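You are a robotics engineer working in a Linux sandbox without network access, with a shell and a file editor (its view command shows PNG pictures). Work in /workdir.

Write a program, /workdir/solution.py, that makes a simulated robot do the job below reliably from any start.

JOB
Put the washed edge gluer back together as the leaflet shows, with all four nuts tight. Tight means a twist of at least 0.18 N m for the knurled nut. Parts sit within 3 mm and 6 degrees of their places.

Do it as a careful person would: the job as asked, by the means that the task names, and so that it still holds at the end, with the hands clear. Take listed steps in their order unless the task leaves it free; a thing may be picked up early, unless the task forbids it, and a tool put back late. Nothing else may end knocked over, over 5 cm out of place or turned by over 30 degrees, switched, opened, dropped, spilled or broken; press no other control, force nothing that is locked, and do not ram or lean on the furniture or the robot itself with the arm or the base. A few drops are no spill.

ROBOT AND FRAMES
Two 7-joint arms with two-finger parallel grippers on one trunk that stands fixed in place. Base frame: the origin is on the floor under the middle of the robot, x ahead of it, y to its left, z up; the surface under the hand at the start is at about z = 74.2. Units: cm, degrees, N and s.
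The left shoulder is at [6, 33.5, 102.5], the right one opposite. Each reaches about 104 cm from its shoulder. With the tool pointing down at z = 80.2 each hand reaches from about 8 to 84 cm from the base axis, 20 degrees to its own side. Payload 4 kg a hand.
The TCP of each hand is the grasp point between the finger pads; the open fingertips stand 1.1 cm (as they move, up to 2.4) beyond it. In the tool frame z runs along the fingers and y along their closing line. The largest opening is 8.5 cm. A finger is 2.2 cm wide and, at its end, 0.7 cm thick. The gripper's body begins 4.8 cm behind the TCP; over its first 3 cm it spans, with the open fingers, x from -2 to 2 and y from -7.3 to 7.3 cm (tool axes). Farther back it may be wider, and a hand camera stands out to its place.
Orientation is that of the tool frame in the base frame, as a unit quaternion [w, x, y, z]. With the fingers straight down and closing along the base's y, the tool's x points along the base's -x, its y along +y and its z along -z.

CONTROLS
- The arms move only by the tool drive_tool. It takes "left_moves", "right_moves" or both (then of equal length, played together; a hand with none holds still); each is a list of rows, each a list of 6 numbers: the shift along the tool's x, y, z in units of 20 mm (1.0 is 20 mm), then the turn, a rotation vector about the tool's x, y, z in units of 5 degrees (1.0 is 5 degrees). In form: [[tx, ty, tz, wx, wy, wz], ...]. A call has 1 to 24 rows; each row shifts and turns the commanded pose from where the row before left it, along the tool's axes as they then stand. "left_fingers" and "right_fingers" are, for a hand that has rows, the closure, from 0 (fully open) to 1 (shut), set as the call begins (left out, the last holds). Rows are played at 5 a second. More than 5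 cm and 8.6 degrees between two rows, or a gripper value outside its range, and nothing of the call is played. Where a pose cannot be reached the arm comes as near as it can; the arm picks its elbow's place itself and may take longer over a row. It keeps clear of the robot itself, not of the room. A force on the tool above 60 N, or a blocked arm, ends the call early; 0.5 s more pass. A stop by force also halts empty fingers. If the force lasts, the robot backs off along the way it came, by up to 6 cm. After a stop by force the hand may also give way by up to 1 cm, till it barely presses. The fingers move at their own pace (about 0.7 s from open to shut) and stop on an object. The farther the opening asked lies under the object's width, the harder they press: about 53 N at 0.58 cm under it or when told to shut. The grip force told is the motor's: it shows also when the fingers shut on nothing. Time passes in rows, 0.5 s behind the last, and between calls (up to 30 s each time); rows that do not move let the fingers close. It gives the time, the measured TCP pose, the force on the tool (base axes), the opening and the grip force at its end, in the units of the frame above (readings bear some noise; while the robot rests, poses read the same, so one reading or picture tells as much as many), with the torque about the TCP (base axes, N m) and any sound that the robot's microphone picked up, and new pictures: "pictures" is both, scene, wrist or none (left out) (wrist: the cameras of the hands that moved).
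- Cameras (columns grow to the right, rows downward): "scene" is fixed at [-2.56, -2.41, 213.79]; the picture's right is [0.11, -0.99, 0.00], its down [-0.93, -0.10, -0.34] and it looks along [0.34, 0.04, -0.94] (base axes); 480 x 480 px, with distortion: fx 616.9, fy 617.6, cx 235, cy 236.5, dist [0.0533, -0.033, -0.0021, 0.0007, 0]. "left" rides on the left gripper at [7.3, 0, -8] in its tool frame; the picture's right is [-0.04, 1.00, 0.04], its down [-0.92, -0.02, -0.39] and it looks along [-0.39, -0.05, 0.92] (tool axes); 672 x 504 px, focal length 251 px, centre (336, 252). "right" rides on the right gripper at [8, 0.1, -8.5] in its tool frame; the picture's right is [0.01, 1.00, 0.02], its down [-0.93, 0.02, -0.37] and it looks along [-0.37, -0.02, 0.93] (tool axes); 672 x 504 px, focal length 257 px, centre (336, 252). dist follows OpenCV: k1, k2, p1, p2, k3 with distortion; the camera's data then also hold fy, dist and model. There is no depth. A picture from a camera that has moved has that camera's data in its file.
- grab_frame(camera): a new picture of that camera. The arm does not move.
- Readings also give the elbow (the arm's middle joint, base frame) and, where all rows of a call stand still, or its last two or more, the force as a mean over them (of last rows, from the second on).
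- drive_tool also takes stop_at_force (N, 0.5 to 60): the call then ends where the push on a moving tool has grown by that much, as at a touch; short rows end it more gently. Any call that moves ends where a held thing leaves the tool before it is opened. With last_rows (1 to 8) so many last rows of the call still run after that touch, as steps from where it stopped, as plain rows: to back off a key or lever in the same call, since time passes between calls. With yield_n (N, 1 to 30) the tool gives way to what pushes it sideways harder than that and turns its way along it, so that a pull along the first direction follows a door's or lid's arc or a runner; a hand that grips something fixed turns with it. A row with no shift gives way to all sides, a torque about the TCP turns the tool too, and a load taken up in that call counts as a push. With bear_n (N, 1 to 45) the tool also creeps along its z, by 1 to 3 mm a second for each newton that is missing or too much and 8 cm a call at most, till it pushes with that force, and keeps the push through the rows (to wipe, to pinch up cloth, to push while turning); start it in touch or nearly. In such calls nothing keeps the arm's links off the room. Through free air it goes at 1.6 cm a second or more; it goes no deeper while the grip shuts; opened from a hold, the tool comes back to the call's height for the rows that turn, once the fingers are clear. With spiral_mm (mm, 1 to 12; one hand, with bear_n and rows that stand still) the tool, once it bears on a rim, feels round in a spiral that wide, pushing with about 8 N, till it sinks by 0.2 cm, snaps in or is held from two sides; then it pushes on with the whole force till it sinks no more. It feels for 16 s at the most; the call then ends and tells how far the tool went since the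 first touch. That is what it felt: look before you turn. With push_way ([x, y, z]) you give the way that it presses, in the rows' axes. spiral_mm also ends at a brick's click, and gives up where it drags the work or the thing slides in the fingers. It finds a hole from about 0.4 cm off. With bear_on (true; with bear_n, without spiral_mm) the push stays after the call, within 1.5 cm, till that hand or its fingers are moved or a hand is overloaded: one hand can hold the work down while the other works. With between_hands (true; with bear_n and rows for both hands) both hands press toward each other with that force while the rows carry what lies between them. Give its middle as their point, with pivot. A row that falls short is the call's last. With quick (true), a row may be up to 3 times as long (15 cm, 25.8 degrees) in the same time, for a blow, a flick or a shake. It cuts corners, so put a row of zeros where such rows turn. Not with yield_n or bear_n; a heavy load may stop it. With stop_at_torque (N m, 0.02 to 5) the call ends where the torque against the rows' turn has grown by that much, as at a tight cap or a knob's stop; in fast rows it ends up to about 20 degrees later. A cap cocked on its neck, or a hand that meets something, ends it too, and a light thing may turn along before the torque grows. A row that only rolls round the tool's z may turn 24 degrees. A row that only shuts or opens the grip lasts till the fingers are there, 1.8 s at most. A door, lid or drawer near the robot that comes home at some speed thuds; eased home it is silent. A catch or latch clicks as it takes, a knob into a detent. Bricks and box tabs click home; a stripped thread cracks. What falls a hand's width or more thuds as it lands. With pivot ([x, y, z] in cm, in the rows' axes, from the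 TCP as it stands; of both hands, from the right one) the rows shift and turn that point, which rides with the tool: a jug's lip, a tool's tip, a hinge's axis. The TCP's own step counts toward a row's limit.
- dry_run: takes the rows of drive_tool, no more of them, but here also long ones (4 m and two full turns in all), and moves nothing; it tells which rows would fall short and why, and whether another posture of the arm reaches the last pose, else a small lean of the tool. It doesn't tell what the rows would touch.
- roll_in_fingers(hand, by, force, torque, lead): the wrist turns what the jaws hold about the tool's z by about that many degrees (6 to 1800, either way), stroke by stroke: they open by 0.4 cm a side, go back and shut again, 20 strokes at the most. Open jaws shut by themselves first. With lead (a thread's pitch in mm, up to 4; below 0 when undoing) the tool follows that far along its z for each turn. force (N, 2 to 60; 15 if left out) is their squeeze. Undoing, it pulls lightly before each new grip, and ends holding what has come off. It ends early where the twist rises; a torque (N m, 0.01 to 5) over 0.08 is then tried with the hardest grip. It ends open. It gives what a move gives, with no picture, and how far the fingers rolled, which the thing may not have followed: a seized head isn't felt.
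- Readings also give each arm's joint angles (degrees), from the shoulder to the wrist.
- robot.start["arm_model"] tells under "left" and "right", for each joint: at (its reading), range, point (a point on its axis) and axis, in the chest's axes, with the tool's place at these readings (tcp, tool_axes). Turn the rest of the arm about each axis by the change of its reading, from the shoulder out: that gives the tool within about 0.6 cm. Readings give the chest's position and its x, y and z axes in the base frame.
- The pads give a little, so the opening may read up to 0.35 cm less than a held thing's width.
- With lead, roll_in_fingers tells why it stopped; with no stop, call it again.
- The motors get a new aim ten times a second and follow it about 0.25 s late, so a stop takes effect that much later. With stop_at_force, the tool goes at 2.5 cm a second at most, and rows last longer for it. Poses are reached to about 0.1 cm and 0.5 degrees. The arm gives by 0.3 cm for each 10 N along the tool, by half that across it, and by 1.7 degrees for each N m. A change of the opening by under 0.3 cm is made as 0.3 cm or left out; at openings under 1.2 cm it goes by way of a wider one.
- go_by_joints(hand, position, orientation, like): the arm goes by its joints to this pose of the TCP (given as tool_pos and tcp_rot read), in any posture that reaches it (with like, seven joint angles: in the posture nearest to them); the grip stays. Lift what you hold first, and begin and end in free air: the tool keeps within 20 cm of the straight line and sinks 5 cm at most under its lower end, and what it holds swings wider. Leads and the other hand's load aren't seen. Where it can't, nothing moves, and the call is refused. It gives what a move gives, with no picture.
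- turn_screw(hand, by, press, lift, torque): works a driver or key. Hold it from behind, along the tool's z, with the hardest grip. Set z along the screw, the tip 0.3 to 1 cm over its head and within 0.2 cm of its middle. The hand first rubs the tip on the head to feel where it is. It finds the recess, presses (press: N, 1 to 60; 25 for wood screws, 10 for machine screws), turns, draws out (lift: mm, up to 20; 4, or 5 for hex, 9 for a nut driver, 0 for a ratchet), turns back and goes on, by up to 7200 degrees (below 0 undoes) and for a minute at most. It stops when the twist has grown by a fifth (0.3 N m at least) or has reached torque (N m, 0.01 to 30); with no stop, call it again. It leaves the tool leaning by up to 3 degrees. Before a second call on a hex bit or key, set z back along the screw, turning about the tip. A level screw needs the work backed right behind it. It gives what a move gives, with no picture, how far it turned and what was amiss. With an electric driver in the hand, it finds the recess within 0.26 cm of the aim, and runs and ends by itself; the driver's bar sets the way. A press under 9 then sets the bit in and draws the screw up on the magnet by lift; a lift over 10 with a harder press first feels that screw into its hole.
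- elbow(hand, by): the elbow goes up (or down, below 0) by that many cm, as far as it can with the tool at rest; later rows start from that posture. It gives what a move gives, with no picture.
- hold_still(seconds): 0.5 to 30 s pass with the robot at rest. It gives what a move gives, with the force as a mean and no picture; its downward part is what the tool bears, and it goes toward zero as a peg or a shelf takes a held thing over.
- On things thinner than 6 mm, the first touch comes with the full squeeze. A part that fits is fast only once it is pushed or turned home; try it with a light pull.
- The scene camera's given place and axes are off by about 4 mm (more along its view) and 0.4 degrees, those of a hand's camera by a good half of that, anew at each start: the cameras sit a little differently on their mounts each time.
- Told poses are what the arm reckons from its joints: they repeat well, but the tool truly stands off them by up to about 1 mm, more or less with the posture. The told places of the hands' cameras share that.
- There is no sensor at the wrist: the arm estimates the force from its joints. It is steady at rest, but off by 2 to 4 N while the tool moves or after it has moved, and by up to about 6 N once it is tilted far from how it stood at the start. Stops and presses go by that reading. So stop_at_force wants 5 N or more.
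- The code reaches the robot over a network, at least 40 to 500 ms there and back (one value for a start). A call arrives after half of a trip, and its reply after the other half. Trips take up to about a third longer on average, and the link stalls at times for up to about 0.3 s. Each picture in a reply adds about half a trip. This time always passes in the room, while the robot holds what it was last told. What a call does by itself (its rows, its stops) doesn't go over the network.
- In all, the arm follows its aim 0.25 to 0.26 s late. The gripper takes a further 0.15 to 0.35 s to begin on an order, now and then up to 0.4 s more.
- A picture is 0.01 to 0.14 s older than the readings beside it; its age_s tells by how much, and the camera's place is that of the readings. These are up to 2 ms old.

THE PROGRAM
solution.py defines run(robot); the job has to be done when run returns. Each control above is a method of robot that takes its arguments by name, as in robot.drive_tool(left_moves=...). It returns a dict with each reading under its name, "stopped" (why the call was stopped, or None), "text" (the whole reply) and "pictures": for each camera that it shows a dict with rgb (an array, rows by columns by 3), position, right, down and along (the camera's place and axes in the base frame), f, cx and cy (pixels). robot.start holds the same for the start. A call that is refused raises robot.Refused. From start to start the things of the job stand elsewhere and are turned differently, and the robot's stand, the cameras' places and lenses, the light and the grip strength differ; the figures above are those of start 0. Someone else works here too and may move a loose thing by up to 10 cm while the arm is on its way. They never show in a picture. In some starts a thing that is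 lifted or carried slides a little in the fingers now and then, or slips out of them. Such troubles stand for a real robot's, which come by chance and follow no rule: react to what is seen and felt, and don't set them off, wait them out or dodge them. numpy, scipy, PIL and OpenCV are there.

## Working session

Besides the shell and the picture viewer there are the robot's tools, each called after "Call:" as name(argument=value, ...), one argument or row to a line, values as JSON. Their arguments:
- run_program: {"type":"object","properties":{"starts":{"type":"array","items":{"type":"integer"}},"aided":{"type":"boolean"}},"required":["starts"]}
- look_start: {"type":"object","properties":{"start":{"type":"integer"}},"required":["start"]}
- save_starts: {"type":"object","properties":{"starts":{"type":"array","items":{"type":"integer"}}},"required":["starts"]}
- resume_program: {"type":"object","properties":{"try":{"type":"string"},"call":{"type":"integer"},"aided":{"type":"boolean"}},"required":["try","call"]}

Start 0 reads:
time_s: 0.0
left_tool_pos: [44.35, 12.16, 104.98]
left_tcp_rot: [-0.001, 0.0, 1.0, 0.0]
left_wrist_force: [0.0, 0.0, 0.0]
left_wrist_torque: [0.0, 0.0, 0.0]
left_width: 8.53
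left_gripper_force: 0.0
left_joint angles: [3.5, 21.8, -36.5, 83.3, 13.0, 79.2, 139.5]
left_elbow: [21.31, 32.7, 141.69]
right_tool_pos: [45.1, -30.34, 103.07]
right_tcp_rot: [0.0, 0.0, 1.0, 0.0]
right_wrist_force: [0.0, 0.0, 0.0]
right_wrist_torque: [0.0, 0.0, 0.0]
right_width: 8.53
right_gripper_force: 0.0
right_joint angles: [-37.9, 21.6, -57.9, 93.6, 18.8, 75.2, 157.0]
right_elbow: [17.31, -42.89, 141.8]
chest position: [0.02, 0.01, 102.49]
chest axes: [[1.0, -0.0002, 0.0], [0.0002, 1.0, 0.0], [0.0, 0.0, 1.0]]
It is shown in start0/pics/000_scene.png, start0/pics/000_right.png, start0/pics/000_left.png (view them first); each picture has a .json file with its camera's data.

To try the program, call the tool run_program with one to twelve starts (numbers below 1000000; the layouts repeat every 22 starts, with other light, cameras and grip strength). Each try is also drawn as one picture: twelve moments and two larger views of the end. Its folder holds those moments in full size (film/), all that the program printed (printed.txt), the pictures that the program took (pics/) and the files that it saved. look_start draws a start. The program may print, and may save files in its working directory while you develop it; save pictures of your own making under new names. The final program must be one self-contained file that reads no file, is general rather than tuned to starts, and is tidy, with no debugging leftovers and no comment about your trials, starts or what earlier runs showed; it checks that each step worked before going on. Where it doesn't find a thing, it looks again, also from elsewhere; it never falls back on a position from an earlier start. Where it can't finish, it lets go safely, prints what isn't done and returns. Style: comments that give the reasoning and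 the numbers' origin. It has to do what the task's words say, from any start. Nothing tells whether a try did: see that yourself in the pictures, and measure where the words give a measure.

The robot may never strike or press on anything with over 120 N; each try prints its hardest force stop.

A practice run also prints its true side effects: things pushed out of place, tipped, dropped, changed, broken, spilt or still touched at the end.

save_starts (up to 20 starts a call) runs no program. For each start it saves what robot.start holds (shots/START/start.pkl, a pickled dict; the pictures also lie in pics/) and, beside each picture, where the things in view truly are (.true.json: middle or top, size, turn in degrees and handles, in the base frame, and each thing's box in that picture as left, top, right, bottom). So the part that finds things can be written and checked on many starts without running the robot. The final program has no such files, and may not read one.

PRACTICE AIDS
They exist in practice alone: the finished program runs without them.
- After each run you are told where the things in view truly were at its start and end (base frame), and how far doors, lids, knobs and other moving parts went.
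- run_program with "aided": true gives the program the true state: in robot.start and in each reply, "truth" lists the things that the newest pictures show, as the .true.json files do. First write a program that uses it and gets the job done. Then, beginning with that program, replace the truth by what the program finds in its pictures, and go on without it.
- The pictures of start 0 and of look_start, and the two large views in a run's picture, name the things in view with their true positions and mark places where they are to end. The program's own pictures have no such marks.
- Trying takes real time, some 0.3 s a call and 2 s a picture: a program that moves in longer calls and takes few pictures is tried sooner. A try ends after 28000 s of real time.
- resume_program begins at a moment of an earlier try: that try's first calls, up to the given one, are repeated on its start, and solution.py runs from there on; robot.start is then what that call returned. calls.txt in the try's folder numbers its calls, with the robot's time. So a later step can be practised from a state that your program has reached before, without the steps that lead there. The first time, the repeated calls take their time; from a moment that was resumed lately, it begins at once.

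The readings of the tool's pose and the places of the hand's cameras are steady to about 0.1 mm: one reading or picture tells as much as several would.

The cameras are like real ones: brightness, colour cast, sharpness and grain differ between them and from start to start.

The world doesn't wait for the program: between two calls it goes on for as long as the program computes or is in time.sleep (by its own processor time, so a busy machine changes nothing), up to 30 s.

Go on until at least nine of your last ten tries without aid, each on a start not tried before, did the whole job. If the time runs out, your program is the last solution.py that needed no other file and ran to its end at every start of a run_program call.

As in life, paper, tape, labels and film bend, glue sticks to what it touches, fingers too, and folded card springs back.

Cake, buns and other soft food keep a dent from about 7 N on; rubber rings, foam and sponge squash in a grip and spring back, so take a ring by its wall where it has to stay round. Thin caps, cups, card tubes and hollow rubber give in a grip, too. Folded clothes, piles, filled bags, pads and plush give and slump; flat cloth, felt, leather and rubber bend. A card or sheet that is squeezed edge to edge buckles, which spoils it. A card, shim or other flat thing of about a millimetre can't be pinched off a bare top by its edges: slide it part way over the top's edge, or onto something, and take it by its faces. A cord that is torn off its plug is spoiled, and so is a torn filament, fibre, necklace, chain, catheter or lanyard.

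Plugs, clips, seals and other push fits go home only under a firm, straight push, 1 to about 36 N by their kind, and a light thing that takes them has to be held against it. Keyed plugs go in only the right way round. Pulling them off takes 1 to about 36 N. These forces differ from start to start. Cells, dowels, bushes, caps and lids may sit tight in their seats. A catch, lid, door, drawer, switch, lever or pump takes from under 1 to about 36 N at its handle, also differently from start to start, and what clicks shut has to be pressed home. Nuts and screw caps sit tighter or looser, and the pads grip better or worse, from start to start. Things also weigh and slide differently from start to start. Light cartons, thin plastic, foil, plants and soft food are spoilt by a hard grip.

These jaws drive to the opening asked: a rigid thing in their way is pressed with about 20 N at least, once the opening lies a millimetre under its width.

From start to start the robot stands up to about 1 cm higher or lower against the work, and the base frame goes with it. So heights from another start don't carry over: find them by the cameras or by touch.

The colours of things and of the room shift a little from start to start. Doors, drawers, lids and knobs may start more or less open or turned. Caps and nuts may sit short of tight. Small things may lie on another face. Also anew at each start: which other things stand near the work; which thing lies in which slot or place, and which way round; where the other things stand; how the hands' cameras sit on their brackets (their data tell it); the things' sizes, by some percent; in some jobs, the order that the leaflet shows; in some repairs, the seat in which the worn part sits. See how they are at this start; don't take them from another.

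```bash
cd /workdir; ls -laR . | head -50; cat start0/pics/*.json; nproc; free -g; python3 -c "import cv2, scipy, numpy; print(cv2.__version__, scipy.__version__, numpy.__version__)"; pip list 2>/dev/null
```

```text
.:
total 16
drwxr-xr-x  4 agent agent 4096 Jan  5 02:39 .
drwxr-xr-x 22 root  root  4096 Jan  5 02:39 ..
drwxr-xr-x  2 agent agent 4096 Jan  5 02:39 pics
drwxr-xr-x  3 agent agent 4096 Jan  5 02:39 start0

./pics:
total 8
drwxr-xr-x 2 agent agent 4096 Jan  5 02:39 .
drwxr-xr-x 4 agent agent 4096 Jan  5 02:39 ..

./start0:
total 12
drwxr-xr-x 3 agent agent 4096 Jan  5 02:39 .
drwxr-xr-x 4 agent agent 4096 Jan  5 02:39 ..
drwxr-xr-x 2 agent agent 4096 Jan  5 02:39 pics

./start0/pics:
total 1228
drwxr-xr-x 2 agent agent   4096 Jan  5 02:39 .
drwxr-xr-x 3 agent agent   4096 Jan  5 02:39 ..
-rw-r--r-- 1 agent agent    198 Jan  1  1970 000_left.json
-rw-r--r-- 1 agent agent 479447 Jan  1  1970 000_left.png
-rw-r--r-- 1 agent agent    196 Jan  1  1970 000_right.json
-rw-r--r-- 1 agent agent 424420 Jan  1  1970 000_right.png
-rw-r--r-- 1 agent agent    273 Jan  1  1970 000_scene.json
-rw-r--r-- 1 agent agent 324307 Jan  1  1970 000_scene.png
{"position": [37.03, 12.14, 113.07], "right": [0.0368, 0.9985, -0.0397], "down": [0.9206, -0.0185, 0.3899], "along": [0.3887, -0.0509, -0.9199], "f": 251.4, "cx": 336.0, "cy": 252.0, "age_s": 0.051}{"position": [37.19, -30.38, 111.62], "right": [-0.0112, 0.9997, -0.0244], "down": [0.93, 0.0194, 0.367], "along": [0.3673, -0.0186, -0.9299], "f": 257.3, "cx": 336.0, "cy": 252.0, "age_s": 0.016}{"position": [-2.56, -2.41, 213.79], "right": [0.1082, -0.9941, 0.0], "down": [-0.934, -0.1017, -0.3424], "along": [0.3404, 0.0371, -0.9396], "f": 616.9, "cx": 235.0, "cy": 236.5, "fy": 617.6, "dist": [0.0533, -0.033, -0.0021, 0.0007, 0], "model":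 "radial", "age_s": 0.053}2
               total        used        free      shared  buff/cache   available
Mem:               3           0           3           0           0           3
Swap:              0           0           0
4.12.0 1.16.1 2.3.5
```

View /workdir/start0/pics/000_scene.png

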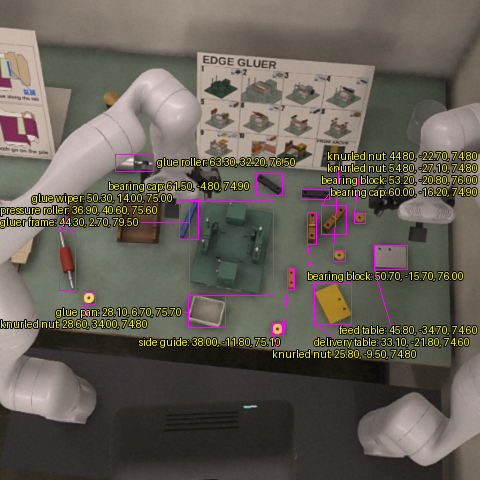

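View /workdir/start0/pics/000_right.png

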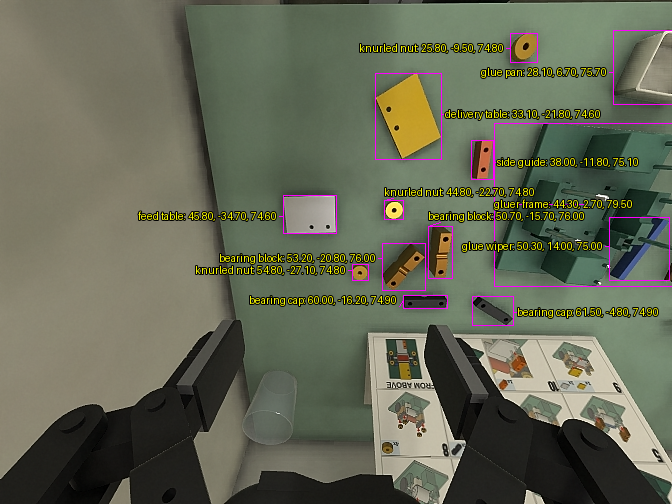

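View /workdir/start0/pics/000_left.png

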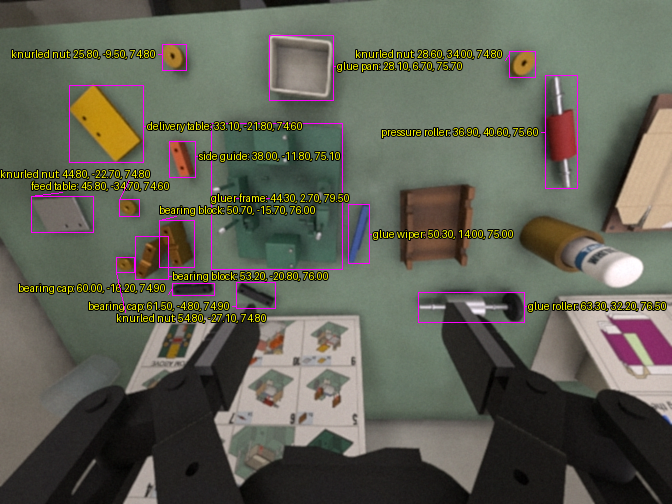

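Call:
save_starts(
  starts=[0,1,2,3,4,5,6,7,8,9,10,11,12,13,14,15,16,17,18,19],
)

```text
shots/0: start.pkl, pics/000_scene.true.json, pics/000_right.true.json, pics/000_left.true.json
shots/1: start.pkl, pics/000_scene.true.json, pics/000_right.true.json, pics/000_left.true.json
shots/2: start.pkl, pics/000_scene.true.json, pics/000_right.true.json, pics/000_left.true.json
shots/3: start.pkl, pics/000_scene.true.json, pics/000_right.true.json, pics/000_left.true.json
shots/4: start.pkl, pics/000_scene.true.json, pics/000_right.true.json, pics/000_left.true.json
shots/5: start.pkl, pics/000_scene.true.json, pics/000_right.true.json, pics/000_left.true.json
shots/6: start.pkl, pics/000_scene.true.json, pics/000_right.true.json, pics/000_left.true.json
shots/7: start.pkl, pics/000_scene.true.json, pics/000_right.true.json, pics/000_left.true.json
shots/8: start.pkl, pics/000_scene.true.json, pics/000_right.true.json, pics/000_left.true.json
shots/9: start.pkl, pics/000_scene.true.json, pics/000_right.true.json, pics/000_left.true.json
shots/10: start.pkl, pics/000_scene.true.json, pics/000_right.true.json, pics/000_left.true.json
shots/11: start.pkl, pics/000_scene.true.json, pics/000_right.true.json, pics/000_left.true.json
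shots/12: start.pkl, pics/000_scene.true.json, pics/000_right.true.json, pics/000_left.true.json
shots/13: start.pkl, pics/000_scene.true.json, pics/000_right.true.json, pics/000_left.true.json
shots/14: start.pkl, pics/000_scene.true.json, pics/000_right.true.json, pics/000_left.true.json
shots/15: start.pkl, pics/000_scene.true.json, pics/000_right.true.json, pics/000_left.true.json
shots/16: start.pkl, pics/000_scene.true.json, pics/000_right.true.json, pics/000_left.true.json
shots/17: start.pkl, pics/000_scene.true.json, pics/000_right.true.json, pics/000_left.true.json
shots/18: start.pkl, pics/000_scene.true.json, pics/000_right.true.json, pics/000_left.true.json
shots/19: start.pkl, pics/000_scene.true.json, pics/000_right.true.json, pics/000_left.true.json
```

Call:
look_start(
  start=1,
)

```text
time_s: 0.0
left_tool_pos: [44.25, 12.46, 112.56]
left_tcp_rot: [0.0, -0.001, 1.0, 0.0]
left_wrist_force: [0.0, 0.0, 0.0]
left_wrist_torque: [0.0, 0.0, 0.0]
left_width: 8.5
left_gripper_force: 0.1
left_joint angles: [10.3, 18.7, -26.8, 71.4, 8.3, 91.8, 144.4]
left_elbow: [19.1, 31.3, 142.39]
right_tool_pos: [50.24, -20.7, 104.01]
right_tcp_rot: [0.0, -0.001, 1.0, 0.0]
right_wrist_force: [0.0, 0.0, 0.0]
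right_wrist_torque: [0.0, 0.0, 0.0]
right_width: 8.5
right_gripper_force: 0.0
right_joint angles: [-16.4, 29.8, -52.8, 80.0, 23.6, 81.7, 144.0]
right_elbow: [25.41, -39.49, 139.21]
chest position: [0.01, -0.01, 102.48]
chest axes: [[1.0, 0.0005, 0.0], [-0.0005, 1.0, 0.0], [0.0, 0.0, 1.0]]
pictures: runs/002_start1/pics/000_scene.png, runs/002_start1/pics/000_right.png, runs/002_start1/pics/000_left.png
```

```bash
cd /workdir; ls shots/0 shots/0/pics; cat shots/0/pics/000_scene.true.json; python3 -c "
import pickle
s=pickle.load(open('shots/0/start.pkl','rb'))
for k,v in s.items():
    if k!='pictures': print(k,':',v)
for k,v in s['pictures'].items(): print(k,{a:b for a,b in v.items() if a!='rgb'})
"
```

```text
shots/0:
pics
start.pkl

shots/0/pics:
000_left.json
000_left.png
000_left.true.json
000_right.json
000_right.png
000_right.true.json
000_scene.json
000_scene.png
000_scene.true.json
{"time_s": 0.0, "things": [{"name": "gluer frame", "centre": [44.3, 2.7, 79.5], "size": [16.4, 20.2, 10.5], "yaw": -94.0, "tilt": 0, "foot_top_z": [74.2, 84.7], "box": [189, 201, 273, 295]}, {"name": "glue pan", "centre": [28.1, 6.7, 75.7], "size": [7.3, 5.6, 2.9], "yaw": 82.0, "tilt": 0, "foot_top_z": [74.2, 77.1], "box": [188, 295, 225, 327]}, {"name": "glue roller", "centre": [63.3, 32.2, 76.5], "size": [15.9, 5.0, 5.0], "yaw": 91.0, "tilt": 37, "foot_top_z": [72.7, 80.3], "box": [115, 154, 153, 171]}, {"name": "pressure roller", "centre": [36.9, 40.6, 75.6], "size": [14.5, 2.7, 2.7], "yaw": 22.0, "tilt": 0, "foot_top_z": [74.2, 76.9], "box": [59, 231, 75, 290]}, {"name": "bearing block", "centre": [53.2, -20.8, 76.0], "size": [1.5, 6.7, 3.5], "yaw": -126.0, "tilt": 0, "foot_top_z": [74.2, 77.8], "box": [321, 205, 346, 234]}, {"name": "bearing cap", "centre": [61.5, -4.8, 74.9],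 "size": [1.5, 6.7, 1.3], "yaw": -31.0, "tilt": 0, "foot_top_z": [74.2, 75.6], "box": [256, 173, 282, 195]}, {"name": "bearing block", "centre": [50.7, -15.7, 76.0], "size": [1.5, 6.7, 3.5], "yaw": 92.0, "tilt": 0, "foot_top_z": [74.2, 77.8], "box": [307, 212, 316, 244]}, {"name": "bearing cap", "centre": [60.0, -16.2, 74.9], "size": [1.5, 6.7, 1.3], "yaw": -178.0, "tilt": 0, "foot_top_z": [74.2, 75.6], "box": [301, 189, 329, 199]}, {"name": "glue wiper", "centre": [50.3, 14.0, 75.0], "size": [9.6, 1.5, 1.5], "yaw": 165.0, "tilt": 0, "foot_top_z": [74.2, 75.8], "box": [179, 200, 198, 239]}, {"name": "feed table", "centre": [45.8, -34.7, 74.6], "size": [5.4, 7.3, 0.8], "yaw": -178.0, "tilt": 0, "foot_top_z": [74.2, 75.0], "box": [374, 245, 407, 269]}, {"name": "delivery table", "centre": [33.1, -21.8, 74.6], "size": [5.4, 8.1, 0.8], "yaw": 120.0, "tilt": 0, "foot_top_z": [74.2, 75.0], "box": [314, 283, 351, 324]}, {"name": "side guide", "centre": [38.0, -11.8, 75.1], "size": [1.3, 4.6, 1.7], "yaw": 94.0, "tilt": 0, "foot_top_z": [74.2, 76.0], "box": [287, 268, 294, 289]}, {"name": "knurled nut", "centre": [54.8, -27.1, 74.8], "size": [2.5, 2.5, 1.2], "yaw": 93.0, "tilt": 0, "foot_top_z": [74.2, 75.4], "box": [354, 213, 365, 223]}, {"name": "knurled nut", "centre": [25.8, -9.5, 74.8], "size": [2.5, 2.5, 1.2], "yaw": 59.0, "tilt": 0, "foot_top_z": [74.2, 75.4], "box": [272, 323, 282, 335]}, {"name": "knurled nut", "centre": [28.6, 34.0, 74.8], "size": [2.5, 2.5, 1.2], "yaw": -7.0, "tilt": 0, "foot_top_z": [74.2, 75.4], "box": [83, 292, 95, 304]}, {"name": "knurled nut", "centre": [44.8, -22.7, 74.8], "size": [2.5, 2.5, 1.2], "yaw": -150.0, "tilt": 0, "foot_top_z": [74.2, 75.4], "box": [333, 250, 345, 261]}]}stopped : None
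text : time_s: 0.0
left_tool_pos: [44.35, 12.16, 104.98]
left_tcp_rot: [-0.001, 0.0, 1.0, 0.0]
left_wrist_force: [0.0, 0.0, 0.0]
left_wrist_torque: [0.0, 0.0, 0.0]
left_width: 8.53
left_gripper_force: 0.0
left_joint angles: [3.5, 21.8, -36.5, 83.3, 13.0, 79.2, 139.5]
left_elbow: [21.31, 32.7, 141.69]
right_tool_pos: [45.1, -30.34, 103.07]
right_tcp_rot: [0.0, 0.0, 1.0, 0.0]
right_wrist_force: [0.0, 0.0, 0.0]
right_wrist_torque: [0.0, 0.0, 0.0]
right_width: 8.53
right_gripper_force: 0.0
right_joint angles: [-37.9, 21.6, -57.9, 93.6, 18.8, 75.2, 157.0]
right_elbow: [17.31, -42.89, 141.8]
chest position: [0.02, 0.01, 102.49]
chest axes: [[1.0, -0.0002, 0.0], [0.0002, 1.0, 0.0], [0.0, 0.0, 1.0]]
time_s : 0.0
left_tool_pos : [44.35, 12.16, 104.98]
left_tcp_rot : [-0.001, 0.0, 1.0, 0.0]
left_wrist_force : [0.0, 0.0, 0.0]
left_wrist_torque : [0.0, 0.0, 0.0]
left_width : 8.53
left_gripper_force : 0.0
left_joint angles : [3.5, 21.8, -36.5, 83.3, 13.0, 79.2, 139.5]
left_elbow : [21.31, 32.7, 141.69]
right_tool_pos : [45.1, -30.34, 103.07]
right_tcp_rot : [0.0, 0.0, 1.0, 0.0]
right_wrist_force : [0.0, 0.0, 0.0]
right_wrist_torque : [0.0, 0.0, 0.0]
right_width : 8.53
right_gripper_force : 0.0
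right_joint angles : [-37.9, 21.6, -57.9, 93.6, 18.8, 75.2, 157.0]
right_elbow : [17.31, -42.89, 141.8]
chest position : [0.02, 0.01, 102.49]
chest axes : [[1.0, -0.0002, 0.0], [0.0002, 1.0, 0.0], [0.0, 0.0, 1.0]]
arm_model : {'left': {'at': [3.55, 21.81, -36.47, 83.27, 12.96, 79.24, 139.53], 'range': [[-175.0, 175.0], [-126.0, 126.0], [-175.0, 175.0], [2.0, 145.0], [-175.0, 175.0], [-117.0, 117.0], [-175.0, 175.0]], 'point': [[6.0, 33.0, -12.84], [6.03, 33.54, 0.0], [13.87, 33.69, 19.53], [21.29, 32.72, 39.21], [36.47, 18.93, 35.43], [44.38, 12.16, 33.44], [44.34, 12.15, 16.7]], 'axis': [[0.0, 0.0, -1.0], [0.0619, 0.9981, 0.0], [0.3708, -0.023, 0.9284], [0.6007, 0.7684, -0.2208], [0.7469, -0.6378, -0.1878], [0.6493, 0.7605, -0.0005], [-0.0012, 0.0003, -1.0]], 'slides': [False, False, False, False, False, False, False], 'tcp': [44.33, 12.16, 2.49], 'tool_axes': [[-1.0, 0.0003, 0.0012], [0.0003, 1.0, 0.0003], [-0.0012, 0.0003, -1.0]]}, 'right': {'at': [-37.9, 21.57, -57.91, 93.62, 18.77, 75.25, 156.96], 'range': [[-175.0, 175.0], [-126.0, 126.0], [-175.0, 175.0], [2.0, 145.0], [-175.0, 175.0], [-117.0, 117.0], [-175.0, 175.0]], 'point': [[6.0, -33.0, -12.84], [5.67, -33.42, 0.0], [11.38, -38.68, 19.56], [17.3, -42.86, 39.33], [35.66, -34.39, 34.24], [45.08, -30.36, 31.55], [45.09, -30.34, 14.81]], 'axis': [[0.0, 0.0, 1.0], [0.6143, 0.789, 0.0], [-0.2901, 0.2259, -0.93], [-0.2953, 0.9032, 0.3115], [-0.8902, -0.3785, 0.2536], [-0.3912, 0.9203, 0.0003], [-0.0008, -0.0007, 1.0]], 'slides': [False, False, False, False, False, False, False], 'tcp': [45.1, -30.33, 0.6], 'tool_axes': [[-1.0, 0.0002, -0.0008], [0.0002, 1.0, 0.0007], [0.0008, 0.0007, -1.0]]}}
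scene {'position': array([ -2.56,  -2.41, 213.79]), 'right': array([ 0.1082, -0.9941,  0.    ]), 'down': array([-0.934 , -0.1017, -0.3424]), 'along': array([ 0.3404,  0.0371, -0.9396]), 'f': 616.9, 'cx': 235.0, 'cy': 236.5, 'fy': 617.6, 'dist': array([ 0.0533, -0.033 , -0.0021,  0.0007,  0.    ]), 'model': 'radial', 'age_s': 0.053}
right {'position': array([ 37.19, -30.38, 111.62]), 'right': array([-0.0112,  0.9997, -0.0244]), 'down': array([0.93  , 0.0194, 0.367 ]), 'along': array([ 0.3673, -0.0186, -0.9299]), 'f': 257.3, 'cx': 336.0, 'cy': 252.0, 'age_s': 0.016}
left {'position': array([ 37.03,  12.14, 113.07]), 'right': array([ 0.0368,  0.9985, -0.0397]), 'down': array([ 0.9206, -0.0185,  0.3899]), 'along': array([ 0.3887, -0.0509, -0.9199]), 'f': 251.4, 'cx': 336.0, 'cy': 252.0, 'age_s': 0.051}
```

Call:
save_starts(
  starts=[20,21,22,23,24,25,26,27,28,29,30,31,32,33,34,35,36,37,38,39],
)

```text
shots/20: start.pkl, pics/000_scene.true.json, pics/000_right.true.json, pics/000_left.true.json
shots/21: start.pkl, pics/000_scene.true.json, pics/000_right.true.json, pics/000_left.true.json
shots/22: start.pkl, pics/000_scene.true.json, pics/000_right.true.json, pics/000_left.true.json
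shots/23: start.pkl, pics/000_scene.true.json, pics/000_right.true.json, pics/000_left.true.json
shots/24: start.pkl, pics/000_scene.true.json, pics/000_right.true.json, pics/000_left.true.json
shots/25: start.pkl, pics/000_scene.true.json, pics/000_right.true.json, pics/000_left.true.json
shots/26: start.pkl, pics/000_scene.true.json, pics/000_right.true.json, pics/000_left.true.json
shots/27: start.pkl, pics/000_scene.true.json, pics/000_right.true.json, pics/000_left.true.json
shots/28: start.pkl, pics/000_scene.true.json, pics/000_right.true.json, pics/000_left.true.json
shots/29: start.pkl, pics/000_scene.true.json, pics/000_right.true.json, pics/000_left.true.json
shots/30: start.pkl, pics/000_scene.true.json, pics/000_right.true.json, pics/000_left.true.json
shots/31: start.pkl, pics/000_scene.true.json, pics/000_right.true.json, pics/000_left.true.json
shots/32: start.pkl, pics/000_scene.true.json, pics/000_right.true.json, pics/000_left.true.json
shots/33: start.pkl, pics/000_scene.true.json, pics/000_right.true.json, pics/000_left.true.json
shots/34: start.pkl, pics/000_scene.true.json, pics/000_right.true.json, pics/000_left.true.json
shots/35: start.pkl, pics/000_scene.true.json, pics/000_right.true.json, pics/000_left.true.json
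shots/36: start.pkl, pics/000_scene.true.json, pics/000_right.true.json, pics/000_left.true.json
shots/37: start.pkl, pics/000_scene.true.json, pics/000_right.true.json, pics/000_left.true.json
shots/38: start.pkl, pics/000_scene.true.json, pics/000_right.true.json, pics/000_left.true.json
start 39: the simulator could not run this start; take another
```

```bash
cd /workdir; mkdir -p v; python3 -c "
import cv2, numpy as np
for k in range(2):
    ims=[cv2.imread(f'shots/{i}/pics/000_scene.png') for i in range(k*12,k*12+12)]
    print([i.shape for i in ims])
    ims=[cv2.resize(i,(480,480)) for i in ims]
    cv2.imwrite(f'v/scenes{k}.png',np.vstack([np.hstack(ims[r*4:r*4+4]) for r in range(3)]))
im=cv2.imread('shots/0/pics/000_scene.png')
cv2.imwrite('v/leaf0.png',cv2.resize(im[40:340,170:420],None,fx=5,fy=5,interpolation=cv2.INTER_CUBIC))
"
```

```text
[(480, 480, 3), (480, 480, 3), (480, 480, 3), (480, 480, 3), (480, 480, 3), (480, 480, 3), (480, 480, 3), (480, 480, 3), (480, 480, 3), (480, 480, 3), (480, 480, 3), (480, 480, 3)]
[(480, 480, 3), (480, 480, 3), (480, 480, 3), (480, 480, 3), (480, 480, 3), (480, 480, 3), (480, 480, 3), (480, 480, 3), (480, 480, 3), (480, 480, 3), (480, 480, 3), (480, 480, 3)]
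```

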